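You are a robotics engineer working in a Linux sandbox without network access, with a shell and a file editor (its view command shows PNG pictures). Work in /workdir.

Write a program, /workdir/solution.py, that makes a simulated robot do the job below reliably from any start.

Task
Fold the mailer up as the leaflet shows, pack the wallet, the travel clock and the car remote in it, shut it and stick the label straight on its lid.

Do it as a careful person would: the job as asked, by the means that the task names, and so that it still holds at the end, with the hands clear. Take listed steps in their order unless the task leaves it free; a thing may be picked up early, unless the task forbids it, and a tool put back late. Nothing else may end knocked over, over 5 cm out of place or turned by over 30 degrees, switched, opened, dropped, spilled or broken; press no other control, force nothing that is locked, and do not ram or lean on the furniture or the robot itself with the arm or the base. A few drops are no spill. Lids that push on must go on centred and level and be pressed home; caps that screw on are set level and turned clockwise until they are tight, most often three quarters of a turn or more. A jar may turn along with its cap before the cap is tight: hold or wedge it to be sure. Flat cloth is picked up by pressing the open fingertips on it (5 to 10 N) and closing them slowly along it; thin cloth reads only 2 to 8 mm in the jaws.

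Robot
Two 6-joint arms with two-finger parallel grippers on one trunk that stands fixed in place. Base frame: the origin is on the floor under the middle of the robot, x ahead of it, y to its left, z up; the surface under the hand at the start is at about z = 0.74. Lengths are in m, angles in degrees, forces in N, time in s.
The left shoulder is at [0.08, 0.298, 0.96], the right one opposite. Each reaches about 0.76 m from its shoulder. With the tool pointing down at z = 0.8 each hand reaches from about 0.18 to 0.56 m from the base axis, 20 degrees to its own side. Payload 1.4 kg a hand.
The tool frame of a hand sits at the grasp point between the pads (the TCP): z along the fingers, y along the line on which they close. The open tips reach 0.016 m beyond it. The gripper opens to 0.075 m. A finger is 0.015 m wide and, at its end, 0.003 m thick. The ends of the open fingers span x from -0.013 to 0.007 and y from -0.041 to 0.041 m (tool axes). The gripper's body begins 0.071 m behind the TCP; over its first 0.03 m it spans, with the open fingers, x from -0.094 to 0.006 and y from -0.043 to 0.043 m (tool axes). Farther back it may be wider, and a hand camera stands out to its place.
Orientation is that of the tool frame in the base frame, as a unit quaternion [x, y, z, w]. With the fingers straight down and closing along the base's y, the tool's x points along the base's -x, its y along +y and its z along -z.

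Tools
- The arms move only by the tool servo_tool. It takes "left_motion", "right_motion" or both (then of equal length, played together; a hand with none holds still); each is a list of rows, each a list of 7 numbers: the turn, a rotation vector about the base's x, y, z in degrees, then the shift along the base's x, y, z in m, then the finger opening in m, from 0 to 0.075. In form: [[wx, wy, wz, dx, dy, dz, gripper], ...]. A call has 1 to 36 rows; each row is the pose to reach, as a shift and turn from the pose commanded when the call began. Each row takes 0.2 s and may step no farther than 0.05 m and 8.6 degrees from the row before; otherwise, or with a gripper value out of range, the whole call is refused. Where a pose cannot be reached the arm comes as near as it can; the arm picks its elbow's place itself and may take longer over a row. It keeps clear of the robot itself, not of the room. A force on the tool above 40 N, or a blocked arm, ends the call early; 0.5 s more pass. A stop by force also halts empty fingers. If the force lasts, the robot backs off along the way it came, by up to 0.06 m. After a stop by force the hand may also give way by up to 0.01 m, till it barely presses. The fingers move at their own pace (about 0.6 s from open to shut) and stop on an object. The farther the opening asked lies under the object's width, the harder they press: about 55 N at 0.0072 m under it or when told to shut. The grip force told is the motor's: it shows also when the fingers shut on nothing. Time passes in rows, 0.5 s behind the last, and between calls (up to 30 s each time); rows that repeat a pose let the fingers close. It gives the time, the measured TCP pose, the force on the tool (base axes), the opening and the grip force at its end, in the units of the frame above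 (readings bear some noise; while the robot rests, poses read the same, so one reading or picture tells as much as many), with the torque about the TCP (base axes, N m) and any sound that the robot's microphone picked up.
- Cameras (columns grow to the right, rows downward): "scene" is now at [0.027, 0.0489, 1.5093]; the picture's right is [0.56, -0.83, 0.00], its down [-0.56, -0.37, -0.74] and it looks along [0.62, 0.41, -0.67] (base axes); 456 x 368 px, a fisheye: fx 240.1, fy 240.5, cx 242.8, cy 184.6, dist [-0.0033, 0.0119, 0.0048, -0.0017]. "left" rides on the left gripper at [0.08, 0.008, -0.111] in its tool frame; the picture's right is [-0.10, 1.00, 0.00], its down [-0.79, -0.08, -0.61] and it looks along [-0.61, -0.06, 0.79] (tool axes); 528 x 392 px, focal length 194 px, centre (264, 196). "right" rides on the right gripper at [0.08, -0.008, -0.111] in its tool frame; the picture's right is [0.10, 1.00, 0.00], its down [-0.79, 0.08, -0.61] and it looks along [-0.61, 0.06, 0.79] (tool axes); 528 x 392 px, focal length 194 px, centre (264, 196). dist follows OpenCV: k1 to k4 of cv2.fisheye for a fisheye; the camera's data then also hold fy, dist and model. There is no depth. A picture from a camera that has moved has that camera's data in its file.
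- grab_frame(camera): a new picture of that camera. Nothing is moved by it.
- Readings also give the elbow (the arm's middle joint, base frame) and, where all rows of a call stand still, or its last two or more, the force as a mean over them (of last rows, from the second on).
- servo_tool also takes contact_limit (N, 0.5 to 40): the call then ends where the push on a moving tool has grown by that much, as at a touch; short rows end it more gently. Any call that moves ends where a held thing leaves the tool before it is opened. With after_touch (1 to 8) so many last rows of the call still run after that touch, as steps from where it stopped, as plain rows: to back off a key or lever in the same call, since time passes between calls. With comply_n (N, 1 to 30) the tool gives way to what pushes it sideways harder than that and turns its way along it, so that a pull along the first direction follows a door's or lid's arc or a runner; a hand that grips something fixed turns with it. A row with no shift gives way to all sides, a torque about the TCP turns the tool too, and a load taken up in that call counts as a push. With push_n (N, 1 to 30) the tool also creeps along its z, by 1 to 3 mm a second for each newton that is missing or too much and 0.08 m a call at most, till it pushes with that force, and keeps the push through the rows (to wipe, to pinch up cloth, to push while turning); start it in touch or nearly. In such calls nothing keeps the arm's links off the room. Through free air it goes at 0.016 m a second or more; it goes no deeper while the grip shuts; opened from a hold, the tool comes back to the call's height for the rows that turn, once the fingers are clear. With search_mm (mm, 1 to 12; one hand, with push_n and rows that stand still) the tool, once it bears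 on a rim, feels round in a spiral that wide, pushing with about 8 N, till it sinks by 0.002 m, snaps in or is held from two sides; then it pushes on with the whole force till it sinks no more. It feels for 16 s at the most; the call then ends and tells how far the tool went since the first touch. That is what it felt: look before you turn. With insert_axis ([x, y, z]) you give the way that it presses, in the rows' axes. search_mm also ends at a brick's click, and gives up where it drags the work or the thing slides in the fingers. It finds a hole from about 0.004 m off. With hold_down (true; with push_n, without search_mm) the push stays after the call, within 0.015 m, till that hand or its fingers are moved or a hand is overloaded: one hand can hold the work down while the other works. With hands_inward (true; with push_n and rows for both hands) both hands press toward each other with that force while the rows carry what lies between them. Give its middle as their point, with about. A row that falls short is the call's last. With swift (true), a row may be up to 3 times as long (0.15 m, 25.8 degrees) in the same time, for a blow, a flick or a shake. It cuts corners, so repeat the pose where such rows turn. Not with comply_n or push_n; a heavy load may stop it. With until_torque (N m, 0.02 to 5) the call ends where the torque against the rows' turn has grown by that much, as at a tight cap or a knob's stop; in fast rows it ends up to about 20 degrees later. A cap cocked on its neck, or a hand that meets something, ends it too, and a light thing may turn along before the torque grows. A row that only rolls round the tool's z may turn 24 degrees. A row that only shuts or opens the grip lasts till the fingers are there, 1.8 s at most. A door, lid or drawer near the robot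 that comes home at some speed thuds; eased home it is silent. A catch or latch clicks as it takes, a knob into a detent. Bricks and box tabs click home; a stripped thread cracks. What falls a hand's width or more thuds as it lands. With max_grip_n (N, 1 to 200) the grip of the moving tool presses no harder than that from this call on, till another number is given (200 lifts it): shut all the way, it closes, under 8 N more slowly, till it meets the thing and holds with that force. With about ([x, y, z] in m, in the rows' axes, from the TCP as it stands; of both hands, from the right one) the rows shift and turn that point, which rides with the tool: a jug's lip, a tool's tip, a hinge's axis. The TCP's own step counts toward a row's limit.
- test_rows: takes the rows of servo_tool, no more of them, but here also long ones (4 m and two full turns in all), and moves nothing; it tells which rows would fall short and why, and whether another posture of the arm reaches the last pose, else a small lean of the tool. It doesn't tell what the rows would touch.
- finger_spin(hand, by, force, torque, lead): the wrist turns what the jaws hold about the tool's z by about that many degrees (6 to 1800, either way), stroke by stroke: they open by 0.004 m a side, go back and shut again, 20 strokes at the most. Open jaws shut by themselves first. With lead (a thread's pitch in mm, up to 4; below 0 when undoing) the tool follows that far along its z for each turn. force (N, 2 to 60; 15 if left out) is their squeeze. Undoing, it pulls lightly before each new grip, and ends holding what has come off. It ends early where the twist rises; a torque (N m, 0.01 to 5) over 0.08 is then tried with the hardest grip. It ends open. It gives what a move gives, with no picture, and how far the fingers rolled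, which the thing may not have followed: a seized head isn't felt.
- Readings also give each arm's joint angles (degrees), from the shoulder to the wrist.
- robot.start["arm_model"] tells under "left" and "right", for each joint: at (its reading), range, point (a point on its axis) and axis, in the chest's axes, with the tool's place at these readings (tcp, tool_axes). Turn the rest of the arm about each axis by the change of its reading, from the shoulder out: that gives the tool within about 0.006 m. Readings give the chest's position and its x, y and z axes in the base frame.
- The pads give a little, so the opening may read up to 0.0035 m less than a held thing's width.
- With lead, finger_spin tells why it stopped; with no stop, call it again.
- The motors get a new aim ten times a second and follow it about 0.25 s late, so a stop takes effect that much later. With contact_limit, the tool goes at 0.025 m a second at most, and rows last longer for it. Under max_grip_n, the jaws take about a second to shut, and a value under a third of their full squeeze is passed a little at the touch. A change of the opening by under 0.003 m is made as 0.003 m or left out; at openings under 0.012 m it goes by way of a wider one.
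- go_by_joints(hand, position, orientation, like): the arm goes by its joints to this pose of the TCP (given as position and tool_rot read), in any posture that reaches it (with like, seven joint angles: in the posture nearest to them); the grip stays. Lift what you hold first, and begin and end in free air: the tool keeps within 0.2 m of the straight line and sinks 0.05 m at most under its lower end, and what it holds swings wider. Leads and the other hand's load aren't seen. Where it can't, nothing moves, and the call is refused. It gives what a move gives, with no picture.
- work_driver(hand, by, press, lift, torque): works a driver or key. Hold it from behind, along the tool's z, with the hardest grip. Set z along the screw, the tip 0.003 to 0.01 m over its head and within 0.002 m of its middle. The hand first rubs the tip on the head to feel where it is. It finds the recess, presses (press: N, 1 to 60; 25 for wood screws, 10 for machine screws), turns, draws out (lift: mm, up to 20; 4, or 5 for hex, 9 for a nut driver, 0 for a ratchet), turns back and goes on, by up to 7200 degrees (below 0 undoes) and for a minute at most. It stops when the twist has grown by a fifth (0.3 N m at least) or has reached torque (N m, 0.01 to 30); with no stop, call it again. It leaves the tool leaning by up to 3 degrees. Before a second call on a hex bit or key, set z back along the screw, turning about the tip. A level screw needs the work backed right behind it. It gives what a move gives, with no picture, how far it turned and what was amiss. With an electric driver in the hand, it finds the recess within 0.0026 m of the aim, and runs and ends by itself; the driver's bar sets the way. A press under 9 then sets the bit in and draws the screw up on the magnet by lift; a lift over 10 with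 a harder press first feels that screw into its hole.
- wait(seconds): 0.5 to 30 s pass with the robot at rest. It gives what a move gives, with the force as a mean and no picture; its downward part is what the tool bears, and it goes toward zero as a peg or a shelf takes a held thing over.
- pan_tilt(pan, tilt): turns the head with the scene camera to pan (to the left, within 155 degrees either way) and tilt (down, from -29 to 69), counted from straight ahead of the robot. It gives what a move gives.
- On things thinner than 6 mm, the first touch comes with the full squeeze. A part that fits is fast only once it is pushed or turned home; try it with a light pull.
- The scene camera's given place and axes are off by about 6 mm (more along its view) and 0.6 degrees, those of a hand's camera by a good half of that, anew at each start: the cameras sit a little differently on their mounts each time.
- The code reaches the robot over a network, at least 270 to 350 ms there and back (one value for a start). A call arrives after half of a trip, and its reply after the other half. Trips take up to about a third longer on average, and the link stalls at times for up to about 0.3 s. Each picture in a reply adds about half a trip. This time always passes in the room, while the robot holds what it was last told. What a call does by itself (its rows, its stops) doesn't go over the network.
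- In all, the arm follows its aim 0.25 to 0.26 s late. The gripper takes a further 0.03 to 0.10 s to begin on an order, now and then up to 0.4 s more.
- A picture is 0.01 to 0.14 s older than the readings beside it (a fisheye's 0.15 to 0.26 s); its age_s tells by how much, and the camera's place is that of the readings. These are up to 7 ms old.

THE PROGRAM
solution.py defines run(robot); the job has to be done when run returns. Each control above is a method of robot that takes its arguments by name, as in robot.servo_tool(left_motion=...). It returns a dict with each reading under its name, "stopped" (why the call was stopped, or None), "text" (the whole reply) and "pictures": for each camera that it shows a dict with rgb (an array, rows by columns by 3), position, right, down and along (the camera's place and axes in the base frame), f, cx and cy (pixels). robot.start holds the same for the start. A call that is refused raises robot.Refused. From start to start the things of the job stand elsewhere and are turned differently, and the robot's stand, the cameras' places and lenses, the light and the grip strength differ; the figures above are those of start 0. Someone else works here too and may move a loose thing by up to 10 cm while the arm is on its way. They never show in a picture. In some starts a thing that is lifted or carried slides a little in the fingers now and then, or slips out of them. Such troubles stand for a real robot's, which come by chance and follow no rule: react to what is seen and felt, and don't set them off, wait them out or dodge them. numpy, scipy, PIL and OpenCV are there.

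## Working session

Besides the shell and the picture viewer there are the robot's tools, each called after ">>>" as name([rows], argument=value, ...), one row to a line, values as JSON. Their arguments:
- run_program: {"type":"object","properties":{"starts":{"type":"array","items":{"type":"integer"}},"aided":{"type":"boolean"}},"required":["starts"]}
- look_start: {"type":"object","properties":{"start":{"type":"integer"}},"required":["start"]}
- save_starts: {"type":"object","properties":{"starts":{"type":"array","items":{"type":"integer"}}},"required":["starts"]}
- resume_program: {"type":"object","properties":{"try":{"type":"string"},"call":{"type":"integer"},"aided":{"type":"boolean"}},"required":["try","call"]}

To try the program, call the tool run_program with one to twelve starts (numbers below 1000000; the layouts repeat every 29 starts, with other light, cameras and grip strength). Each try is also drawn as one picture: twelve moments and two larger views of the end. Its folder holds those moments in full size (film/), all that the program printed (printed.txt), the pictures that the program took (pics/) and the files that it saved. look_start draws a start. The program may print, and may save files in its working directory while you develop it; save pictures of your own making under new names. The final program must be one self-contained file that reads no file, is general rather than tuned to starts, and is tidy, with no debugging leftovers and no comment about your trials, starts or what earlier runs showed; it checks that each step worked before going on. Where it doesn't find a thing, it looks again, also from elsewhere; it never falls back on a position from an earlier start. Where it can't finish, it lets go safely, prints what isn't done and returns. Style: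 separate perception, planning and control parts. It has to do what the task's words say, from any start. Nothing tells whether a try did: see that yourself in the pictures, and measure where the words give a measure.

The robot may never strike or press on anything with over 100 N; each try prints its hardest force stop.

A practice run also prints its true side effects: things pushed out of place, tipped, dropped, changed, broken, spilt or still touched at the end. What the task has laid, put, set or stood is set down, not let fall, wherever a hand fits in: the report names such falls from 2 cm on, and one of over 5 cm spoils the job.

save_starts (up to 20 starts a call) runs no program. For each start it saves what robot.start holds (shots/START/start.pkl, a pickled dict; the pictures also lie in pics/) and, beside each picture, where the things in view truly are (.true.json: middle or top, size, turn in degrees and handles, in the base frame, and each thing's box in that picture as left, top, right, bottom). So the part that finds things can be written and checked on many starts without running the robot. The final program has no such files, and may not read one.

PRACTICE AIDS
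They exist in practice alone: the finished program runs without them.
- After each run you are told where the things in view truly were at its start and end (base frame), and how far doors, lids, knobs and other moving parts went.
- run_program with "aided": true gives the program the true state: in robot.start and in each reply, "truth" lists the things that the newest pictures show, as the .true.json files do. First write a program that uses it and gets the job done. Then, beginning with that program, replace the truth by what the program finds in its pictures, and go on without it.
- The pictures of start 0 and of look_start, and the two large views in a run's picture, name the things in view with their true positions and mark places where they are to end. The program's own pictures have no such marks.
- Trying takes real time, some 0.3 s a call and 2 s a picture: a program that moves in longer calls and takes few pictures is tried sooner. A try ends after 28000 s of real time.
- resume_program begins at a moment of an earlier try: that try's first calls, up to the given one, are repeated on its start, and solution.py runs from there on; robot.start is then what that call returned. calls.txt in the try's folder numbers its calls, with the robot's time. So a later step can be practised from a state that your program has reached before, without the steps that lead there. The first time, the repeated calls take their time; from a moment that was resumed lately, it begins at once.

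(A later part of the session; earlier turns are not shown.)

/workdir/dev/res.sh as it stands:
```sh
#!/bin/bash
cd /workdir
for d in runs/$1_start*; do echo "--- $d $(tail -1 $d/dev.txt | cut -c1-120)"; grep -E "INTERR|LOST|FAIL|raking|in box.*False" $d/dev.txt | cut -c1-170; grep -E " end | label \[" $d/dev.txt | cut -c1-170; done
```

>>> run_program(starts=[1,2,4,7,9,12,14,15,17,19], aided=true)

```text
start 1: the program ran to its end; ended at 1499 s after 506 calls; force stops 0; side effects: none; picture: runs/118_start1/film.png
truly, at the start (base frame, m): mailer middle [0.449, 0.007, 0.741], turned -132.0 degrees; wallet middle [0.358, 0.34, 0.748], turned 89.0 degrees; mailer inside top [0.452, 0.005, 0.743], turned -132.0 degrees; travel clock middle [0.296, 0.175, 0.748], turned 55.0 degrees; car remote middle [0.411, -0.285, 0.748], turned 38.0 degrees; label middle [0.351, -0.435, 0.815], turned -96.0 degrees; mailer front wall middle [0.386, 0.063, 0.741], turned to 0.0 degrees (shut 90.0, open 0.0); mailer right front ear middle [0.31, -0.025, 0.741], turned to -0.0 degrees (shut 90.0, open 0.0); mailer right inner wall middle [0.309, -0.15, 0.741], turned to -0.0 degrees (shut 90.0, open 0.0); mailer right wall top middle [0.334, -0.122, 0.741], turned to -0.0 degrees (shut 90.0, open 0.0); mailer right outer wall middle [0.36, -0.093, 0.741], turned to -0.0 degrees (shut 90.0, open 0.0); mailer left front ear middle [0.464, 0.15, 0.741], turned to -0.0 degrees (shut 90.0, open 0.0); mailer right back ear middle [0.434, -0.135, 0.741], turned to 0.0 degrees (shut 90.0, open 0.0); mailer left outer wall middle [0.538, 0.108, 0.741], turned to -0.0 degrees (shut 90.0, open 0.0); mailer back wall middle [0.512, -0.049, 0.741], turned to -0.0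 degrees (shut 90.0, open 0.0); mailer right lid wing middle [0.498, -0.188, 0.741], turned to 0.0 degrees (shut 90.0, open 0.0)
truly, at the end (base frame, m): label middle [0.416, -0.002, 0.812], turned -88.0 degrees; label feeder middle [0.398, -0.44, 0.777], turned -96.0 degrees
truly, parts that move: mailer front wall turns from 90 (shut) to 0 (open) degrees: 0 at the start, 0 to 143.5 on the way, 89.3 at the end; mailer right front ear turns from 90 (shut) to 0 (open) degrees: -0 at the start, -14.7 to 152.9 on the way, 89.4 at the end; mailer right inner wall turns from 90 (shut) to 0 (open) degrees: -0 at the start, -0 to 128.8 on the way, 98.1 at the end; mailer right wall top turns from 90 (shut) to 0 (open) degrees: -0 at the start, -0.5 to 81.7 on the way, 81.2 at the end; mailer right outer wall turns from 90 (shut) to 0 (open) degrees: -0 at the start, -0.6 to 90.3 on the way, 89.7 at the end; mailer left front ear turns from 90 (shut) to 0 (open) degrees: -0 at the start, -14.7 to 137 on the way, 89.4 at the end; mailer right back ear turns from 90 (shut) to 0 (open) degrees: 0 at the start, -5.4 to 155.1 on the way, 89.4 at the end; mailer left outer wall turns from 90 (shut) to 0 (open) degrees: -0 at the start, -1.3 to 90.4 on the way, 89.6 at the end
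The label is on the lid, turned by -1 degrees.
OK 1499

start 2: the program ran to its end; ended at 1439 s after 502 calls; force stops 0; side effects: none; picture: runs/118_start2/film.png
truly, at the start (base frame, m): mailer middle [0.375, -0.074, 0.741], turned -39.0 degrees; wallet middle [0.307, 0.388, 0.748], turned -1.0 degrees; mailer inside top [0.378, -0.071, 0.743], turned -39.0 degrees; travel clock middle [0.523, 0.28, 0.748], turned 6.0 degrees; car remote middle [0.256, -0.52, 0.748], turned 117.0 degrees; label middle [0.463, -0.438, 0.815], turned -96.0 degrees; mailer front wall middle [0.322, -0.139, 0.741], turned to 0.0 degrees (shut 90.0, open 0.0); mailer right front ear middle [0.412, -0.212, 0.741], turned to -0.0 degrees (shut 90.0, open 0.0); mailer right outer wall middle [0.479, -0.159, 0.741], turned to -0.0 degrees (shut 90.0, open 0.0); mailer left front ear middle [0.233, -0.064, 0.741], turned to -0.0 degrees (shut 90.0, open 0.0); mailer right wall top middle [0.509, -0.184, 0.741], turned to -0.0 degrees (shut 90.0, open 0.0); mailer right inner wall middle [0.538, -0.208, 0.741], turned to -0.0 degrees (shut 90.0, open 0.0); mailer left outer wall middle [0.272, 0.011, 0.741], turned to -0.0 degrees (shut 90.0, open 0.0); mailer right back ear middle [0.518, -0.084, 0.741], turned to 0.0 degrees (shut 90.0, open 0.0); mailer back wall middle [0.429, -0.008, 0.741], turned to -0.0 degrees (shut 90.0, open 0.0); label feeder middle [0.51, -0.442, 0.777], turned -96.0 degrees
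truly, at the end (base frame, m): label middle [0.411, 0.004, 0.812], turned -87.0 degrees; label feeder middle [0.51, -0.442, 0.777], turned -96.0 degrees
truly, parts that move: mailer front wall turns from 90 (shut) to 0 (open) degrees: 0 at the start, 0 to 142.7 on the way, 89.3 at the end; mailer right front ear turns from 90 (shut) to 0 (open) degrees: -0 at the start, -12.9 to 154.3 on the way, 89.4 at the end; mailer right outer wall turns from 90 (shut) to 0 (open) degrees: -0 at the start, -0.4 to 90.3 on the way, 89.7 at the end; mailer left front ear turns from 90 (shut) to 0 (open) degrees: -0 at the start, -12.9 to 150.7 on the way, 89.4 at the end; mailer right wall top turns from 90 (shut) to 0 (open) degrees: -0 at the start, -0.6 to 82.7 on the way, 82.4 at the end; mailer right inner wall turns from 90 (shut) to 0 (open) degrees: -0 at the start, -0 to 127.1 on the way, 97 at the end; mailer left outer wall turns from 90 (shut) to 0 (open) degrees: -0 at the start, -0.5 to 90.3 on the way, 89.6 at the end; mailer right back ear turns from 90 (shut) to 0 (open) degrees: 0 at the start, -5.5 to 155.8 on the way, 89.4 at the end
The label is on the lid, turned by -1 degrees.
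OK 1438

start 4: the program ran to its end; ended at 1429 s after 489 calls; force stops 0; side effects: none; picture: runs/118_start4/film.png
truly, at the start (base frame, m): mailer middle [0.425, 0.053, 0.741], turned -88.0 degrees; wallet middle [0.523, 0.448, 0.748], turned -65.0 degrees; mailer inside top [0.429, 0.053, 0.743], turned -88.0 degrees; travel clock middle [0.354, 0.417, 0.748], turned 59.0 degrees; car remote middle [0.625, -0.164, 0.748], turned -148.0 degrees; label middle [0.574, -0.28, 0.815], turned -111.0 degrees; mailer left front ear middle [0.339, 0.167, 0.741], turned to -0.0 degrees (shut 90.0, open 0.0); mailer left wall top middle [0.421, 0.226, 0.741], turned to -0.0 degrees (shut 90.0, open 0.0); mailer left outer wall middle [0.422, 0.187, 0.741], turned to -0.0 degrees (shut 90.0, open 0.0); mailer left inner wall middle [0.42, 0.264, 0.741], turned to -0.0 degrees (shut 90.0, open 0.0); mailer front wall middle [0.341, 0.051, 0.741], turned to 0.0 degrees (shut 90.0, open 0.0); mailer left back ear middle [0.505, 0.172, 0.741], turned to 0.0 degrees (shut 90.0, open 0.0); mailer back wall middle [0.51, 0.055, 0.741], turned to -0.0 degrees (shut 90.0, open 0.0); mailer left lid wing middle [0.589, 0.17, 0.741], turned to 0.0 degrees (shut 90.0, open 0.0); mailer right front ear middle [0.346, -0.065, 0.741], turned to -0.0 degrees (shut 90.0, open 0.0); mailer right inner wall middle [0.431, -0.157, 0.741], turned to -0.0 degrees (shut 90.0, open 0.0)
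truly, at the end (base frame, m): label middle [0.406, -0.005, 0.812], turned -88.0 degrees
truly, parts that move: mailer left front ear turns from 90 (shut) to 0 (open) degrees: -0 at the start, -14.9 to 159.6 on the way, 89.4 at the end; mailer left wall top turns from 90 (shut) to 0 (open) degrees: -0 at the start, -0 to 89.9 on the way, 89.4 at the end; mailer left outer wall turns from 90 (shut) to 0 (open) degrees: -0 at the start, -1.1 to 90.3 on the way, 89.6 at the end; mailer left inner wall turns from 90 (shut) to 0 (open) degrees: -0 at the start, -0 to 126.5 on the way, 90 at the end; mailer front wall turns from 90 (shut) to 0 (open) degrees: 0 at the start, 0 to 143.6 on the way, 89.3 at the end; mailer left back ear turns from 90 (shut) to 0 (open) degrees: 0 at the start, -1.3 to 152 on the way, 89.4 at the end; mailer back wall turns from 90 (shut) to 0 (open) degrees: -0 at the start, -0 to 91.1 on the way, 91.1 at the end; mailer left lid wing turns from 90 (shut) to 0 (open) degrees: 0 at the start, -1.7 to 157.3 on the way, 89.2 at the end
The label is on the lid, turned by -1 degrees.
OK 1429

start 7: the program ran to its end; ended at 1269 s after 430 calls; force stops 0; side effects: none; picture: runs/118_start7/film.png
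truly, at the start (base frame, m): mailer middle [0.26, 0.121, 0.741], turned -111.0 degrees; wallet middle [0.243, 0.495, 0.748], turned 13.0 degrees; mailer inside top [0.264, 0.119, 0.743], turned -111.0 degrees; travel clock middle [0.438, 0.455, 0.748], turned -3.0 degrees; car remote middle [0.379, -0.253, 0.748], turned 9.0 degrees; label middle [0.514, -0.169, 0.815], turned -53.0 degrees; mailer left outer wall middle [0.309, 0.246, 0.741], turned to -0.0 degrees (shut 90.0, open 0.0); mailer left wall top middle [0.323, 0.282, 0.741], turned to -0.0 degrees (shut 90.0, open 0.0); mailer left front ear middle [0.225, 0.259, 0.741], turned to -0.0 degrees (shut 90.0, open 0.0); mailer left inner wall middle [0.336, 0.317, 0.741], turned to -0.0 degrees (shut 90.0, open 0.0); mailer left back ear middle [0.38, 0.199, 0.741], turned to 0.0 degrees (shut 90.0, open 0.0); mailer front wall middle [0.181, 0.151, 0.741], turned to -0.0 degrees (shut 90.0, open 0.0); mailer back wall middle [0.339, 0.09, 0.741], turned to -0.0 degrees (shut 90.0, open 0.0); mailer left lid wing middle [0.456, 0.166, 0.741], turned to 0.0 degrees (shut 90.0, open 0.0); mailer lid middle [0.416, 0.06, 0.741], turned to -0.0 degrees (shut 90.0, open 0.0); mailer right front ear middle [0.14, 0.042, 0.741], turned to -0.0 degrees (shut 90.0, open 0.0)
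truly, at the end (base frame, m): mailer middle [0.374, 0.134, 0.742], turned -82.0 degrees; wallet middle [0.243, 0.495, 0.748], turned 13.0 degrees; mailer inside top [0.378, 0.135, 0.743], turned -82.0 degrees; travel clock middle [0.438, 0.455, 0.748], turned -3.0 degrees; car remote middle [0.379, -0.253, 0.748], turned 9.0 degrees; label middle [0.514, -0.169, 0.815], turned -53.0 degrees; mailer left inner wall middle [0.347, 0.329, 0.77], turned to 53.0 degrees (shut 90.0, open 0.0); mailer left front ear middle [0.307, 0.242, 0.775], turned to -0.9 degrees (shut 90.0, open 0.0); mailer left lid wing middle [0.438, 0.257, 0.855], turned to 0.0 degrees (shut 90.0, open 0.0); mailer left outer wall middle [0.356, 0.267, 0.742], turned to -0.1 degrees (shut 90.0, open 0.0); mailer left back ear middle [0.417, 0.258, 0.774], turned to -1.1 degrees (shut 90.0, open 0.0); mailer tuck flap middle [0.47, 0.147, 0.933], turned to 0.2 degrees (shut 90.0, open 0.0)
truly, parts that move: mailer left outer wall turns from 90 (shut) to 0 (open) degrees: -0 at the start, -0.4 to 4.1 on the way, -0.1 at the end; mailer left wall top turns from 90 (shut) to 0 (open) degrees: -0 at the start, -0 to 14.8 on the way, 0.9 at the end; mailer left front ear turns from 90 (shut) to 0 (open) degrees: -0 at the start, -14.5 to 0.1 on the way, -0.9 at the end; mailer left inner wall turns from 90 (shut) to 0 (open) degrees: -0 at the start, -0 to 86.8 on the way, 53 at the end; mailer left back ear turns from 90 (shut) to 0 (open) degrees: 0 at the start, -1.3 to 0.1 on the way, -1.1 at the end; mailer front wall turns from 90 (shut) to 0 (open) degrees: -0 at the start, -0 to 143.4 on the way, 85.4 at the end; mailer back wall turns from 90 (shut) to 0 (open) degrees: -0 at the start,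 -0 to 90.2 on the way, 72.8 at the end; mailer left lid wing turns from 90 (shut) to 0 (open) degrees: 0 at the start, 0 to 0 on the way, 0 at the end
FAIL build the right side: RuntimeError('too many interruptions') 1269

start 9: the program ran to its end; ended at 1444 s after 501 calls; force stops 0; side effects: none; picture: runs/118_start9/film.png
truly, at the start (base frame, m): mailer middle [0.452, 0.131, 0.741], turned -113.0 degrees; wallet middle [0.486, 0.51, 0.748], turned -95.0 degrees; mailer inside top [0.456, 0.13, 0.743], turned -113.0 degrees; car remote middle [0.482, -0.154, 0.748], turned 127.0 degrees; label middle [0.698, -0.304, 0.815], turned -85.0 degrees; mailer front wall middle [0.375, 0.164, 0.741], turned to 0.0 degrees (shut 90.0, open 0.0); mailer left front ear middle [0.421, 0.271, 0.741], turned to -0.0 degrees (shut 90.0, open 0.0); mailer right front ear middle [0.33, 0.056, 0.741], turned to -0.0 degrees (shut 90.0, open 0.0); mailer left outer wall middle [0.504, 0.255, 0.741], turned to -0.0 degrees (shut 90.0, open 0.0); mailer left wall top middle [0.519, 0.291, 0.741], turned to -0.0 degrees (shut 90.0, open 0.0); mailer left inner wall middle [0.534, 0.325, 0.741], turned to -0.0 degrees (shut 90.0, open 0.0); mailer right outer wall middle [0.4, 0.008, 0.741], turned to -0.0 degrees (shut 90.0, open 0.0); mailer left back ear middle [0.574, 0.206, 0.741], turned to 0.0 degrees (shut 90.0, open 0.0); mailer back wall middle [0.53, 0.098, 0.741], turned to -0.0 degrees (shut 90.0, open 0.0); mailer right wall top middle [0.385, -0.028, 0.741], turned to -0.0 degrees (shut 90.0, open 0.0); mailer right back ear middle [0.483, -0.008, 0.741], turned to 0.0 degrees (shut 90.0, open 0.0)
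truly, at the end (base frame, m): label middle [0.408, -0.029, 0.812], turned -87.0 degrees
truly, parts that move: mailer front wall turns from 90 (shut) to 0 (open) degrees: 0 at the start, 0 to 142.8 on the way, 89.3 at the end; mailer left front ear turns from 90 (shut) to 0 (open) degrees: -0 at the start, -13.3 to 149.9 on the way, 89.4 at the end; mailer right front ear turns from 90 (shut) to 0 (open) degrees: -0 at the start, -13.3 to 156 on the way, 89.4 at the end; mailer left outer wall turns from 90 (shut) to 0 (open) degrees: -0 at the start, -4.6 to 90.4 on the way, 89.6 at the end; mailer left wall top turns from 90 (shut) to 0 (open) degrees: -0 at the start, -0 to 89.6 on the way, 89.3 at the end; mailer left inner wall turns from 90 (shut) to 0 (open) degrees: -0 at the start, -0 to 133.6 on the way, 90.1 at the end; mailer right outer wall turns from 90 (shut) to 0 (open) degrees: -0 at the start, -3.9 to 90.3 on the way, 89.7 at the end; mailer left back ear turns from 90 (shut) to 0 (open) degrees: 0 at the start, -1.3 to 150.4 on the way, 89.4 at the end
The label is on the lid, turned by -0 degrees.
OK 1443

start 12: the program ran to its end; ended at 1493 s after 510 calls; force stops 0; side effects: none; picture: runs/118_start12/film.png
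truly, at the start (base frame, m): mailer middle [0.394, 0.194, 0.741], turned -98.0 degrees; wallet middle [0.461, 0.493, 0.748], turned -46.0 degrees; mailer inside top [0.398, 0.193, 0.743], turned -98.0 degrees; travel clock middle [0.608, 0.614, 0.748], turned 142.0 degrees; car remote middle [0.65, -0.072, 0.748], turned -148.0 degrees; label middle [0.522, -0.246, 0.815], turned -95.0 degrees; label feeder middle [0.57, -0.251, 0.777], turned -95.0 degrees; mailer left front ear middle [0.328, 0.321, 0.741], turned to -0.0 degrees (shut 90.0, open 0.0); mailer left inner wall middle [0.423, 0.402, 0.741], turned to -0.0 degrees (shut 90.0, open 0.0); mailer left wall top middle [0.418, 0.365, 0.741], turned to -0.0 degrees (shut 90.0, open 0.0); mailer left outer wall middle [0.412, 0.326, 0.741], turned to -0.0 degrees (shut 90.0, open 0.0); mailer right inner wall middle [0.364, -0.015, 0.741], turned to -0.0 degrees (shut 90.0, open 0.0); mailer front wall middle [0.31, 0.205, 0.741], turned to 0.0 degrees (shut 90.0, open 0.0)
truly, at the end (base frame, m): label middle [0.418, -0.005, 0.812], turned -85.0 degrees
truly, parts that move: mailer left front ear turns from 90 (shut) to 0 (open) degrees: -0 at the start, -10.4 to 143.5 on the way, 89.4 at the end; mailer left inner wall turns from 90 (shut) to 0 (open) degrees: -0 at the start, -0 to 133.9 on the way, 89.6 at the end; mailer left wall top turns from 90 (shut) to 0 (open) degrees: -0 at the start, -0 to 90.1 on the way, 89.8 at the end; mailer left outer wall turns from 90 (shut) to 0 (open) degrees: -0 at the start, -0.9 to 90.4 on the way, 89.6 at the end; mailer right inner wall turns from 90 (shut) to 0 (open) degrees: -0 at the start, -0 to 130.5 on the way, 93.5 at the end; mailer front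 wall turns from 90 (shut) to 0 (open) degrees: 0 at the start, 0 to 141.5 on the way, 89.3 at the end; mailer right front ear turns from 90 (shut) to 0 (open) degrees: -0 at the start, -10.4 to 156.6 on the way, 89.4 at the end; mailer back wall turns from 90 (shut) to 0 (open) degrees: -0 at the start, -0 to 91.1 on the way, 91.1 at the end
The label is on the lid, turned by -0 degrees.
OK 1493

start 14: the program ran to its end; ended at 1464 s after 499 calls; force stops 0; side effects: none; picture: runs/118_start14/film.png
truly, at the start (base frame, m): mailer middle [0.244, -0.047, 0.741], turned -95.0 degrees; wallet middle [0.433, 0.174, 0.748], turned 71.0 degrees; mailer inside top [0.248, -0.047, 0.743], turned -95.0 degrees; travel clock middle [0.518, 0.319, 0.748], turned -165.0 degrees; car remote middle [0.4, -0.296, 0.748], turned 11.0 degrees; label middle [0.518, -0.36, 0.815], turned -98.0 degrees; mailer left wall top middle [0.261, 0.125, 0.741], turned to -0.0 degrees (shut 90.0, open 0.0); mailer left inner wall middle [0.264, 0.163, 0.741], turned to -0.0 degrees (shut 90.0, open 0.0); mailer left outer wall middle [0.257, 0.087, 0.741], turned to -0.0 degrees (shut 90.0, open 0.0); mailer left back ear middle [0.338, 0.061, 0.741], turned to 0.0 degrees (shut 90.0, open 0.0); mailer left lid wing middle [0.421, 0.05, 0.741], turned to 0.0 degrees (shut 90.0, open 0.0); mailer left front ear middle [0.173, 0.077, 0.741], turned to -0.0 degrees (shut 90.0, open 0.0); mailer right back ear middle [0.316, -0.171, 0.741], turned to 0.0 degrees (shut 90.0, open 0.0); mailer right outer wall middle [0.232, -0.18, 0.741], turned to -0.0 degrees (shut 90.0, open 0.0); mailer right wall top middle [0.228, -0.219, 0.741], turned to -0.0 degrees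 (shut 90.0, open 0.0); mailer back wall middle [0.329, -0.055, 0.741], turned to -0.0 degrees (shut 90.0, open 0.0)
truly, at the end (base frame, m): label middle [0.422, -0.003, 0.812], turned -88.0 degrees
truly, parts that move: mailer left wall top turns from 90 (shut) to 0 (open) degrees: -0 at the start, -0 to 90.2 on the way, 90 at the end; mailer left inner wall turns from 90 (shut) to 0 (open) degrees: -0 at the start, -0 to 131.2 on the way, 89.4 at the end; mailer left outer wall turns from 90 (shut) to 0 (open) degrees: -0 at the start, -0.8 to 90.4 on the way, 89.6 at the end; mailer left back ear turns from 90 (shut) to 0 (open) degrees: 0 at the start, -1.3 to 147.4 on the way, 89.4 at the end; mailer left lid wing turns from 90 (shut) to 0 (open) degrees: 0 at the start, -2 to 153.3 on the way, 89.2 at the end; mailer left front ear turns from 90 (shut) to 0 (open) degrees: -0 at the start, -13.1 to 162.5 on the way, 89.4 at the end; mailer right back ear turns from 90 (shut) to 0 (open) degrees: 0 at the start, -5.1 to 154.8 on the way, 89.4 at the end; mailer right outer wall turns from 90 (shut) to 0 (open) degrees: -0 at the start, -0.9 to 90.4 on the way, 89.7 at the end
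The label is on the lid, turned by 0 degrees.
OK 1464

start 15: the program ran to its end; ended at 1579 s after 678 calls; force stops 0; side effects: none; picture: runs/118_start15/film.png
truly, at the start (base frame, m): mailer middle [0.346, 0.007, 0.741], turned -93.0 degrees; wallet middle [0.241, 0.212, 0.748], turned -102.0 degrees; mailer inside top [0.35, 0.007, 0.743], turned -93.0 degrees; travel clock middle [0.315, 0.443, 0.748], turned -124.0 degrees; car remote middle [0.22, -0.339, 0.748], turned 77.0 degrees; label middle [0.51, -0.266, 0.815], turned -85.0 degrees; mailer right outer wall middle [0.34, -0.127, 0.741], turned to -0.0 degrees (shut 90.0, open 0.0); mailer right wall top middle [0.338, -0.166, 0.741], turned to -0.0 degrees (shut 90.0, open 0.0); mailer right front ear middle [0.258, -0.105, 0.741], turned to -0.0 degrees (shut 90.0, open 0.0); mailer right inner wall middle [0.336, -0.204, 0.741], turned to -0.0 degrees (shut 90.0, open 0.0); mailer right back ear middle [0.423, -0.114, 0.741], turned to 0.0 degrees (shut 90.0, open 0.0); mailer left front ear middle [0.269, 0.127, 0.741], turned to -0.0 degrees (shut 90.0, open 0.0); mailer left outer wall middle [0.353, 0.141, 0.741], turned to -0.0 degrees (shut 90.0, open 0.0); mailer left wall top middle [0.355, 0.179, 0.741], turned to -0.0 degrees (shut 90.0, open 0.0); mailer front wall middle [0.262, 0.011, 0.741], turned to 0.0 degrees (shut 90.0, open 0.0); mailer left inner wall middle [0.357, 0.217, 0.741], turned to -0.0 degrees (shut 90.0, open 0.0)
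truly, at the end (base frame, m): mailer middle [0.425, 0.033, 0.741], turned -90.0 degrees; wallet middle [0.419, 0.421, 0.748], turned -131.0 degrees; mailer inside top [0.429, 0.033, 0.743], turned -90.0 degrees; travel clock middle [0.315, 0.443, 0.748], turned -124.0 degrees; car remote middle [0.22, -0.339, 0.748], turned 77.0 degrees; label middle [0.51, -0.266, 0.815], turned -85.0 degrees
truly, parts that move: mailer right outer wall turns from 90 (shut) to 0 (open) degrees: -0 at the start, -0.7 to 90.3 on the way, 89.6 at the end; mailer right wall top turns from 90 (shut) to 0 (open) degrees: -0 at the start, -0.5 to 84.2 on the way, 84 at the end; mailer right front ear turns from 90 (shut) to 0 (open) degrees: -0 at the start, -14 to 156.6 on the way, 89.4 at the end; mailer right inner wall turns from 90 (shut) to 0 (open) degrees: -0 at the start, -0 to 127.7 on the way, 95.4 at the end; mailer right back ear turns from 90 (shut) to 0 (open) degrees: 0 at the start, -5.4 to 155.8 on the way, 89.4 at the end; mailer left front ear turns from 90 (shut) to 0 (open) degrees: -0 at the start, -14 to 137.3 on the way, 89.4 at the end; mailer left outer wall turns from 90 (shut) to 0 (open) degrees: -0 at the start, -1.2 to 90.4 on the way, 89.6 at the end; mailer left wall top turns from 90 (shut) to 0 (open) degrees: -0 at the start, -0 to 90.8 on the way, 90.6 at the end
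FAIL pack the remote: RuntimeError('too many interruptions') 1579

start 17: the program ran to its end; ended at 1459 s after 496 calls; force stops 0; side effects: none; picture: runs/118_start17/film.png
truly, at the start (base frame, m): mailer middle [0.296, 0.027, 0.741], turned -88.0 degrees; wallet middle [0.482, 0.279, 0.748], turned 39.0 degrees; mailer inside top [0.3, 0.028, 0.743], turned -88.0 degrees; travel clock middle [0.337, 0.454, 0.748], turned 133.0 degrees; car remote middle [0.379, -0.31, 0.748], turned -167.0 degrees; label middle [0.537, -0.186, 0.815], turned -105.0 degrees; mailer right outer wall middle [0.301, -0.106, 0.741], turned to -0.0 degrees (shut 90.0, open 0.0); mailer right wall top middle [0.303, -0.145, 0.741], turned to -0.0 degrees (shut 90.0, open 0.0); mailer right back ear middle [0.383, -0.086, 0.741], turned to 0.0 degrees (shut 90.0, open 0.0); mailer right inner wall middle [0.304, -0.183, 0.741], turned to -0.0 degrees (shut 90.0, open 0.0); mailer right front ear middle [0.218, -0.092, 0.741], turned to -0.0 degrees (shut 90.0, open 0.0); mailer right lid wing middle [0.466, -0.079, 0.741], turned to 0.0 degrees (shut 90.0, open 0.0); mailer back wall middle [0.381, 0.031, 0.741], turned to -0.0 degrees (shut 90.0, open 0.0); mailer left outer wall middle [0.291, 0.161, 0.741], turned to -0.0 degrees (shut 90.0, open 0.0); mailer left wall top middle [0.289, 0.2, 0.741], turned to -0.0 degrees (shut 90.0, open 0.0); mailer left inner wall middle [0.288, 0.238, 0.741], turned to -0.0 degrees (shut 90.0, open 0.0)
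truly, at the end (base frame, m): label middle [0.439, -0.002, 0.812], turned -87.0 degrees
truly, parts that move: mailer right outer wall turns from 90 (shut) to 0 (open) degrees: -0 at the start, -0.1 to 90.4 on the way, 89.6 at the end; mailer right wall top turns from 90 (shut) to 0 (open) degrees: -0 at the start, -0.9 to 89.7 on the way, 89.3 at the end; mailer right back ear turns from 90 (shut) to 0 (open) degrees: 0 at the start, -5.1 to 158 on the way, 89.4 at the end; mailer right inner wall turns from 90 (shut) to 0 (open) degrees: -0 at the start, -0 to 129 on the way, 90.1 at the end; mailer right front ear turns from 90 (shut) to 0 (open) degrees: -0 at the start, -10.8 to 154.5 on the way, 89.4 at the end; mailer right lid wing turns from 90 (shut) to 0 (open) degrees: 0 at the start, 0 to 155.8 on the way, 89.2 at the end; mailer back wall turns from 90 (shut) to 0 (open) degrees: -0 at the start, -0 to 91.1 on the way, 91.1 at the end; mailer left outer wall turns from 90 (shut) to 0 (open) degrees: -0 at the start, -0 to 90.3 on the way, 89.6 at the end
The label is on the lid, turned by -0 degrees.
OK 1458

start 19: the program ran to its end; ended at 1473 s after 493 calls; force stops 0; side effects: none; picture: runs/118_start19/film.png
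truly, at the start (base frame, m): mailer middle [0.383, 0.046, 0.741], turned -81.0 degrees; wallet middle [0.546, 0.337, 0.748], turned -153.0 degrees; mailer inside top [0.387, 0.047, 0.743], turned -81.0 degrees; travel clock middle [0.509, 0.454, 0.748], turned 123.0 degrees; car remote middle [0.536, -0.138, 0.748], turned -5.0 degrees; label middle [0.394, -0.334, 0.815], turned -87.0 degrees; mailer left wall top middle [0.357, 0.217, 0.741], turned to -0.0 degrees (shut 90.0, open 0.0); mailer left inner wall middle [0.351, 0.255, 0.741], turned to -0.0 degrees (shut 90.0, open 0.0); mailer left outer wall middle [0.363, 0.179, 0.741], turned to -0.0 degrees (shut 90.0, open 0.0); mailer left back ear middle [0.448, 0.174, 0.741], turned to 0.0 degrees (shut 90.0, open 0.0); mailer left front ear middle [0.284, 0.149, 0.741], turned to -0.0 degrees (shut 90.0, open 0.0); mailer left lid wing middle [0.531, 0.183, 0.741], turned to 0.0 degrees (shut 90.0, open 0.0); label feeder middle [0.442, -0.331, 0.777], turned -87.0 degrees; mailer back wall middle [0.467, 0.059, 0.741], turned to -0.0 degrees (shut 90.0, open 0.0); mailer front wall middle [0.3, 0.033, 0.741], turned to 0.0 degrees (shut 90.0, open 0.0); mailer lid middle [0.549, 0.072, 0.741], turned to -0.0 degrees (shut 90.0, open 0.0)
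truly, at the end (base frame, m): label middle [0.421, 0.013, 0.812], turned -87.0 degrees; label feeder middle [0.442, -0.331, 0.777], turned -87.0 degrees
truly, parts that move: mailer left wall top turns from 90 (shut) to 0 (open) degrees: -0 at the start, -0 to 90.3 on the way, 89.9 at the end; mailer left inner wall turns from 90 (shut) to 0 (open) degrees: -0 at the start, -0 to 133.3 on the way, 89.5 at the end; mailer left outer wall turns from 90 (shut) to 0 (open) degrees: -0 at the start, -0.8 to 90.4 on the way, 89.6 at the end; mailer left back ear turns from 90 (shut) to 0 (open) degrees: 0 at the start, -1.3 to 146.6 on the way, 89.4 at the end; mailer left front ear turns from 90 (shut) to 0 (open) degrees: -0 at the start, -14.1 to 138.5 on the way, 89.4 at the end; mailer left lid wing turns from 90 (shut) to 0 (open) degrees: 0 at the start, -0.6 to 156 on the way, 89.2 at the end; mailer back wall turns from 90 (shut) to 0 (open) degrees: -0 at the start, -0 to 91.1 on the way, 91.1 at the end; mailer front wall turns from 90 (shut) to 0 (open) degrees: 0 at the start, 0 to 143.2 on the way, 89.3 at the end
The label is on the lid, turned by -1 degrees.
OK 1472
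```

```bash
cd /workdir; dev/res.sh 118 | cut -c1-150; echo; tail -n +12 runs/118_start7/dev.txt | cut -c1-210 | head -70
```

```text
--- runs/118_start1 506  1499 END OK
493  1429 label [ 1.3 -0.7 -0.5] 0.73 [15.   0.5 72. ] 0 tilt 3 [0.81, 0.814]
505  1491 end fr=89 ri=98 rt=81 ro=90 lo=90 ba=91 li=91 tu=88 lt=89 li=90 [15.   0.5 72. ] 0 tilt 3 [0.81, 0.814]
--- runs/118_start12 510  1493 END OK
 63   111 > raking clock
497  1424 label [ 0.6 -3.9 -0.1] 0.79 [17.1  0.5 72. ] 0 tilt 3 [0.81, 0.814]
509  1485 end li=90 lt=90 lo=90 ri=94 fr=89 ba=91 ro=90 rt=86 li=91 tu=88 [17.1  0.5 72. ] 0 tilt 3 [0.81, 0.814]
--- runs/118_start14 499  1464 END OK
486  1395 label [-0.4  1.2  0.2] 0.67 [13.  -0.7 72. ] 0 tilt 3 [0.81, 0.814]
498  1456 end lt=90 li=89 lo=90 ro=90 rt=82 ba=91 li=91 fr=89 tu=88 ri=97 [13.  -0.7 72. ] -1 tilt 3 [0.81, 0.814]
--- runs/118_start15 678  1579 END FAIL pack the remote: RuntimeError('too many interruptions')
 91   191 > raking wallet
432  1141    INTERRUPTED the remote is not to be seen
438  1151 in box remote False 0.0 [ 372. -205.    8.] -13 tilt 0 [0.74, 0.756]
492  1242    INTERRUPTED the remote cannot be taken up
498  1252 in box remote False 0.0 [ 372. -205.    8.] -13 tilt 0 [0.74, 0.756]
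525  1310    INTERRUPTED the remote cannot be taken up
531  1320 in box remote False 0.0 [ 372. -205.    8.] -13 tilt 0 [0.74, 0.756]
574  1398    INTERRUPTED the remote cannot be taken up
580  1408 in box remote False 0.0 [ 372. -205.    8.] -13 tilt 0 [0.74, 0.756]
610  1460    INTERRUPTED the remote is not to be seen
616  1469 in box remote False 0.0 [ 372. -205.    8.] -13 tilt 0 [0.74, 0.756]
667  1556    INTERRUPTED the remote cannot be taken up
673  1566 in box remote False 0.0 [ 372. -205.    8.] -13 tilt 0 [0.74, 0.756]
673  1566    INTERRUPTED the remote does not get into the box
673  1566 FAIL pack the remote: RuntimeError('too many interruptions') Traceback (most recent call last):
678  1579 END FAIL pack the remote: RuntimeError('too many interruptions')
676  1566 end ro=90 rt=84 ri=95 rbe=89 lo=90 lt=91 li=89 lbe=89 lw=1 rw=0 [299.  85.  75.] 5 tilt 0 [0.815, 0.816]
--- runs/118_start17 496  1458 END OK
369  1044 in box remote False 0.0 [337. -28.   8.] -63 tilt 0 [0.74, 0.756]
483  1389 label [ 0.5 -2.2 -0.4] 0.74 [15. -0. 72.] -1 tilt 3 [0.81, 0.814]
495  1451 end ro=90 rt=89 ri=90 ba=91 lo=90 lt=90 li=89 fr=89 li=91 tu=88 [15. -0. 72.] -1 tilt 2 [0.81, 0.814]
--- runs/118_start19 493  1472 END OK
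354  1018 in box remote False 0.0 [186.5 -30.3   8. ] 85 tilt 0 [0.74, 0.756]
480  1402 label [ 1.   0.2 -0.6] 0.7 [18.   0.1 72. ] 0 tilt 3 [0.81, 0.814]
492  1465 end lt=90 li=90 lo=90 ba=91 fr=89 li=91 tu=88 ro=90 rt=88 ri=91 [18.   0.1 72. ] 0 tilt 2 [0.811, 0.814]
--- runs/118_start2 502  1438 END OK
364  1003 in box remote False 0.0 [ 565. -127.    8.] 14 tilt 0 [0.74, 0.756]
489  1371 label [-0.6  2.8 -0.5] 0.78 [11.8 -2.8 73. ] -1 tilt 3 [0.811, 0.814]
501  1431 end fr=89 ro=90 rt=82 ri=97 lo=90 ba=91 li=88 lt=91 tu=88 li=91 [11.9 -1.8 72. ] -1 tilt 2 [0.81, 0.814]
--- runs/118_start4 489  1429 END OK
 63   106 > raking remote
476  1361 label [-0.6 -1.  -0.7] 0.68 [15.  -1.5 72. ] 0 tilt 3 [0.81, 0.814]
488  1421 end lt=89 lo=90 li=90 fr=89 ba=91 ri=93 li=91 ro=90 rt=86 tu=88 [16.  -1.6 72. ] 0 tilt 3 [0.81, 0.814]
--- runs/118_start7 430  1269 END FAIL build the right side: RuntimeError('too many interruptions')
267   758    INTERRUPTED stopped in row 30 (right hand): the arm was blocked; the commanded pose is now the measured one
291   837    INTERRUPTED stopped in row 28 (right hand): the arm was blocked; the commanded pose is now the measured one
318   928    INTERRUPTED stopped in row 28 (right hand): the arm was blocked; the commanded pose is now the measured one
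327   945    INTERRUPTED the right side does not latch
367  1064    INTERRUPTED stopped in row 29 (right hand): the arm was blocked; the commanded pose is now the measured one
394  1155    INTERRUPTED stopped in row 28 (right hand): the arm was blocked; the commanded pose is now the measured one
421  1246    INTERRUPTED stopped in row 29 (right hand): the arm was blocked; the commanded pose is now the measured one
421  1246 FAIL build the right side: RuntimeError('too many interruptions') Traceback (most recent call last):
430  1269 END FAIL build the right side: RuntimeError('too many interruptions')
426  1253 end lo=-0 lfe=-1 lbe=-1 fr=86 lw=0 rfe=89 ro=86 rbe=88 rt=48 ri=90 rw=0 [318.8 101.9  75. ] 30 tilt 0 [0.815, 0.816]
--- runs/118_start9 501  1443 END OK
 63   102 > raking clock
 68   124 > raking clock
488  1375 label [-1.2 -1.4 -0.1] 0.72 [15.9 -1.8 72. ] 0 tilt 3 [0.81, 0.814]
500  1436 end fr=89 lo=90 lt=89 li=90 ro=90 ba=91 rt=82 li=91 ri=98 tu=88 [15.9 -1.8 72. ] 0 tilt 3 [0.81, 0.814]

 90   198 look [] [335. 112. -88.] moved [-0. -1. -1.] true  | est  | err [0.1 1.6 0.5]  sh 0.95 0.1s 
101   238 look ['right inner'] [336. 112. -88.] moved [ 1. -2. -0.] true ri=46 | est  | err [-0.5  1.   0.7]  sh 0.96 0.1s 
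112   276 look ['left inner'] [336. 112. -88.] moved [ 0. -1. -1.] true li=47 ri=46 | est  | err [-0.1  1.3  0.5]  sh 0.95 0.1s 
112   276 == 4 break the long creases
120   298 look [] [336. 112. -88.] moved [ 0. -1. -1.] true li=47 ri=46 | est  | err [-0.8  1.5  0.5]  sh 0.94 0.1s 
136   353 look ['front'] [383. 153. -98.] moved [ 3. -2. -0.] true li=54 ri=72 | est fr=37 | err [-0.7  3.   0.4]  sh 0.80 0.1s 
151   408 look ['back'] [383. 155. -97.] moved [ 1. -1.  1.] true li=54 ri=72 | est fr=37 ba=27 | err [-0.1  2.  -0.3]  sh 0.79 0.1s 
161   434 look [] [368. 173. -81.] moved [ 3. -2.  1.] true li=54 ri=72 | est fr=36 ba=27 | err [-0.8  1.6 -0.2]  sh 0.80 0.1s 
161   434 == 5 raise the long walls
164   453    trim [1.4] > [1.4] F 1.3>1.3 li=18 rbe=-4 ri=72 > li=18 rbe=-4 ri=72
170   474 look ['back'] [366. 173. -81.] moved [-1. -2.  0.] true li=54 ri=72 | est fr=36 ba=80 li=7 | err [0.6 2.3 0.4]  sh 0.81 0.2s 
176   495    trim [7.] > [3.4] F 3.5>8.0 lfe=-6 fr=139 ba=80 li=7 rfe=-6 ri=72 > lfe=-14 fr=143 ba=80 li=7 rfe=-14 ri=72
182   511 look ['front'] [372. 175. -82.] moved [ 5. -0. -1.] true li=54 ri=72 | est fr=84 li=8 ba=79 | err [-0.4  2.2  0. ]  sh 0.81 0.2s 
187   522 look [] [370. 176. -82.] moved [-2. -1. -0.] true li=54 ri=52 | est fr=84 li=7 ba=79 | err [-0.5  1.3  0.4]  sh 0.88 0.1s 
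187   522 == 6 build the right side
195   545 look [] [370. 176. -82.] moved [ 1. -1. -0.] true li=54 ri=52 | est fr=84 li=7 ba=80 | err [-0.8  1.   0.3]  sh 0.89 0.1s 
204   571 look [] [367. 134. -81.] moved [ 2. -1.  1.] true fr=90 ba=79 li=6 ri=52 | est li=54 | err [-1.1  0.2  0. ]  sh 0.80 0.1s 
209   580 look [] [367. 133. -81.] moved [ 1. -1. -0.] true li=54 ri=52 | est fr=84 li=7 ba=77 | err [-0.1  1.2 -0.4]  sh 0.87 0.1s 
214   590 look [] [366. 132. -81.] moved [-1. -2.  0.] true ba=90 li=8 ri=52 | est fr=85 li=54 | err [-0.6  0.3  0.1]  sh 0.78 0.1s 
220   610    trim [-9.2] > [1.9] F 2.8>0.0 fr=85 ba=89 li=10 rbe=157 > fr=85 ba=89 li=10 rbe=141
226   622 look ['right back ear'] [366. 132. -81.] moved [ 1. -0. -0.] true ba=89 li=10 rbe=84 ri=52 | est fr=85 li=53 | err [ 0.2 -0.8  0.1]  sh 0.81 0.1s 
231   630 look [] [365. 131. -81.] moved [-1. -0. -0.] true li=53 rbe=84 ri=52 | est fr=85 li=7 ba=80 | err [ 0.6  1.9 -0.1]  sh 0.88 0.1s 
237   642 look [] [366. 130. -81.] moved [ 0. -3.  0.] true fr=90 ba=80 li=6 ri=52 | est rbe=84 li=53 | err [ 0.2 -0.7  0.1]  sh 0.84 0.1s 
242   661    trim [-8.5] > [-1.8] F 2.7>0.4 fr=90 ba=80 rfe=156 rbe=84 ri=52 > fr=90 ba=80 rfe=145 rbe=84 ri=52
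248   672 look ['right front ear'] [366. 130. -81.] moved [-0.  1. -0.] true fr=90 ba=80 li=6 rfe=85 ri=52 | est rbe=86 li=53 | err [ 0.6 -0.5  0.1]  sh 0.82 0.2s 
255   693 look ['right outer'] [367. 130. -81.] moved [ 0.  1. -0.] true fr=90 ba=79 li=6 rfe=85 ri=51 | est rbe=86 li=53 ro=28 | err [-0.2 -1.1  0.2]  sh 0.82 0.1s 
267   758    STOP stopped in row 30 (right hand): the arm was blocked; the commanded pose is now the measured one
267   758    INTERRUPTED stopped in row 30 (right hand): the arm was blocked; the commanded pose is now the measured one
267   758 > back_off
276   774 look ['right outer', 'right inner'] [365. 132. -82.] moved [-2.  3. -1.] true li=53 ro=43 rbe=84 rt=40 ri=72 | est rfe=84 li=6 ba=78 fr=85 | err [-0.3  0.   0.2]  sh 0.87 0.2s 
282   786 look [] [366. 131. -82.] moved [ 1. -1. -0.] true fr=90 ba=78 rfe=85 rt=40 ri=72 | est rbe=87 li=6 li=53 ro=43 | err [-0.7  0.5  0.4]  sh 0.83 0.1s 
291   837    STOP stopped in row 28 (right hand): the arm was blocked; the commanded pose is now the measured one
291   837    INTERRUPTED stopped in row 28 (right hand): the arm was blocked; the commanded pose is now the measured one
291   837 > back_off
300   853 look ['right outer', 'right inner'] [363. 132. -83.] moved [-2.  1. -1.] true li=53 ro=52 rbe=84 rt=41 ri=72 | est rfe=84 li=6 ba=77 fr=85 | err [ 0.   0.6 -0.3] ri=6 sh 0.89 0.2s 
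309   877 look [] [366. 133. -82.] moved [ 1. -2. -0.] true fr=90 ba=77 rfe=86 rt=41 ri=72 | est rbe=88 li=5 li=53 ro=50 | err [-1.7  0.1  0.5]  sh 0.80 0.1s 
318   928    STOP stopped in row 28 (right hand): the arm was blocked; the commanded pose is now the measured one
318   928    INTERRUPTED stopped in row 28 (right hand): the arm was blocked; the commanded pose is now the measured one
318   928 > back_off
327   945 look ['right outer', 'right inner'] [364. 135. -83.] moved [-0.  2. -2.] true li=53 ro=52 rbe=84 rt=41 ri=72 | est rfe=83 li=6 ba=76 fr=84 | err [ 0.4  1.5 -0.2] ri=4 sh 0.92 0.2s 
327   945    INTERRUPTED the right side does not latch
327   945 > back_off
330   945 look [] [364. 135. -83.] moved [-0. -1.  0.] true li=53 ro=52 rbe=84 rt=41 ri=72 | est rfe=83 li=6 ba=76 fr=84 | err [ 0.4  1.4 -0.2]  sh 0.91 0.1s 
338   968 look [] [364. 135. -83.] moved [-0. -1.  0.] true li=53 ro=52 rbe=84 rt=41 ri=72 | est rfe=83 li=5 ba=77 fr=84 | err [ 0.2  1.2 -0.2] ri=9 sh 0.90 0.1s 
347   992 look [] [364. 135. -82.] moved [-1. -0. -0.] true fr=90 ba=76 rfe=86 rt=41 ri=72 | est rbe=86 li=4 li=52 ro=51 | err [-1.  -0.7  0.7] ri=8 sh 0.81 0.1s 
352  1002 look [] [364. 135. -82.] moved [ 1.  1. -1.] true li=53 ro=50 rbe=84 rt=41 ri=72 | est rfe=82 li=5 ba=75 fr=85 | err [-0.2  1.3  0.5] ri=6 sh 0.90 0.1s 
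358  1014 look [] [364. 135. -82.] moved [ 0. -1. -0.] true fr=90 ba=75 rfe=86 rt=41 ri=72 | est rbe=85 li=5 li=53 ro=51 | err [-1.2 -0.5  0.8] ri=4 sh 0.82 0.1s 
367  1064    STOP stopped in row 29 (right hand): the arm was blocked; the commanded pose is now the measured one
367  1064    INTERRUPTED stopped in row 29 (right hand): the arm was blocked; the commanded pose is now the measured one
367  1064 > back_off
376  1081 look ['right outer', 'right inner'] [362. 137. -83.] moved [-1.  3. -2.] true li=53 ro=52 rbe=83 rt=42 ri=73 | est rfe=82 li=6 ba=73 fr=85 | err [-0.3  1.1  0.3]  sh 0.91 0.2s 
385  1105 look [] [365. 134. -82.] moved [ 0. -1. -0.] true fr=90 ba=74 li=5 rfe=86 rt=42 ri=73 | est rbe=85 li=53 ro=51 | err [-0.7  0.2  0.9] rfe=-4 sh 0.81 0.1s 
394  1155    STOP stopped in row 28 (right hand): the arm was blocked; the commanded pose is now the measured one
394  1155    INTERRUPTED stopped in row 28 (right hand): the arm was blocked; the commanded pose is now the measured one
394  1155 > back_off
403  1171 look ['right outer', 'right inner'] [363. 137. -83.] moved [-1.  3. -2.] true li=53 ro=52 rbe=83 rt=43 ri=72 | est rfe=82 li=7 ba=72 fr=84 | err [0.7 1.3 0.2] ri=4 sh 0.89 0.2s 
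412  1195 look [] [365. 135. -82.] moved [ 0. -0. -0.] true fr=90 ba=73 li=5 rfe=86 rt=43 ri=72 | est rbe=83 li=52 ro=51 | err [-0.5 -0.3  0.8] rfe=-4 sh 0.81 0.1s 
421  1246    STOP stopped in row 29 (right hand): the arm was blocked; the commanded pose is now the measured one
421  1246    INTERRUPTED stopped in row 29 (right hand): the arm was blocked; the commanded pose is now the measured one
421  1246 FAIL build the right side: RuntimeError('too many interruptions') Traceback (most recent call last):
  File "solution.py", line 2401, in attempt
    try: step(*a); return True
         ~~~~^^^^
  File "solution.py", line 2221, in roll
    self.go_on({side: aims}, max_grip_n=squeeze)
    ~~~~~~~~~~^^^^^^^^^^^^^^^^^^^^^^^^^^^^^^^^^^
  File "solution.py", line 1855, in go_on
    self.rig.follow(*plans.popitem(), **options)
    ~~~~~~~~~~~~~~~^^^^^^^^^^^^^^^^^^^^^^^^^^^^^
  File "solution.py", line 1792, in follow
```

```bash
cd /workdir; grep -n "== 8" -A32 runs/118_start15/dev.txt | cut -c1-200
```

```text
66:404  1082 == 8 pack the remote
67-413  1106 look [] [419.  32. -91.] moved [-6. -3. -1.] true fr=91 ba=90 | est  | err [ 0.1 -2.5  0.4] rt=6 ri=-5 sh 0.66 0.1s 
68-418  1116 look [] [422.  33. -90.] moved [3. 3. 1.] true  | est fr=90 ba=89 | err [ 0.4  0.8 -0.3] rt=6 ri=-5 sh 0.71 0.1s 
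69-432  1141    INTERRUPTED the remote is not to be seen
70-432  1141 > back_off
71-437  1151 look [] [422.  33. -90.] moved [-0. -1.  0.] true  | est fr=90 ba=90 | err [-0.   0.9 -0.2] rt=6 ri=-5 sh 0.75 0.1s 
72-438  1151 in box remote False 0.0 [ 372. -205.    8.] -13 tilt 0 [0.74, 0.756]
73-451  1176 close remote False 0.0 scene err [   4.5 1052.3  -12. ] err [   4.5 1052.3  -12. ]
74-463  1194 close remote False 0.0 scene err [   7.6 1057.3  -12. ] err [   7.6 1057.3  -12. ]
75-475  1212 close remote False 0.0 scene err [   3.  1048.7  -12.4] err [   3.  1048.7  -12.4]
76-487  1230 close remote False 0.0 scene err [  11.6 1065.4  -11.3] err [  11.6 1065.4  -11.3]
77-491  1238 close remote False 0.0 scene err [   4.5 1092.7  -15.4] err [   4.5 1092.7  -15.4]
78-492  1242    INTERRUPTED the remote cannot be taken up
79-492  1242 > back_off
80-497  1252 look [] [422.  33. -90.] moved [ 0. -1.  0.] true  | est fr=90 ba=89 | err [-0.   0.7 -0.3] rt=6 ri=-5 sh 0.74 0.1s 
81-498  1252 in box remote False 0.0 [ 372. -205.    8.] -13 tilt 0 [0.74, 0.756]
82-503  1267 close remote False 0.0 scene err [   4.1 1093.3  -15.2] err [   4.1 1093.3  -15.2]
83-507  1276 close remote False 0.0 scene err [   4.6 1094.   -14.9] err [   4.6 1094.   -14.9]
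84-511  1284 close remote False 0.0 scene err [   6.5 1097.2  -16.2] err [   6.5 1097.2  -16.2]
85-520  1298 close remote False 0.0 scene err [   4.8 1093.8  -14.7] err [   4.8 1093.8  -14.7]
86-524  1306 close remote False 0.0 scene err [   5.1 1092.1  -15.6] err [   5.1 1092.1  -15.6]
87-525  1310    INTERRUPTED the remote cannot be taken up
88-525  1310 > back_off
89-530  1320 look [] [422.  33. -90.] moved [ 0. -1.  0.] true  | est fr=90 ba=89 | err [-0.1  0.6 -0.3] rt=6 ri=-5 sh 0.74 0.1s 
90-531  1320 in box remote False 0.0 [ 372. -205.    8.] -13 tilt 0 [0.74, 0.756]
91-541  1342 close remote False 0.0 scene err [   4.9 1093.8  -14.8] err [   4.9 1093.8  -14.8]
92-553  1359 close remote False 0.0 scene err [   2.8 1048.   -12.3] err [   2.8 1048.   -12.3]
93-557  1368 close remote False 0.0 scene err [   8.7 1098.8  -17.2] err [   8.7 1098.8  -17.2]
94-569  1386 close remote False 0.0 scene err [   1.8 1046.1  -12.6] err [   1.8 1046.1  -12.6]
95-573  1394 close remote False 0.0 scene err [   8.3 1098.9  -16.4] err [   8.3 1098.9  -16.4]
96-574  1398    INTERRUPTED the remote cannot be taken up
97-574  1398 > back_off
98-579  1408 look [] [422.  33. -90.] moved [ 0. -1.  0.] true  | est fr=90 ba=89 | err [ 0.   0.7 -0.3] rt=6 ri=-5 sh 0.73 0.1s 
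```

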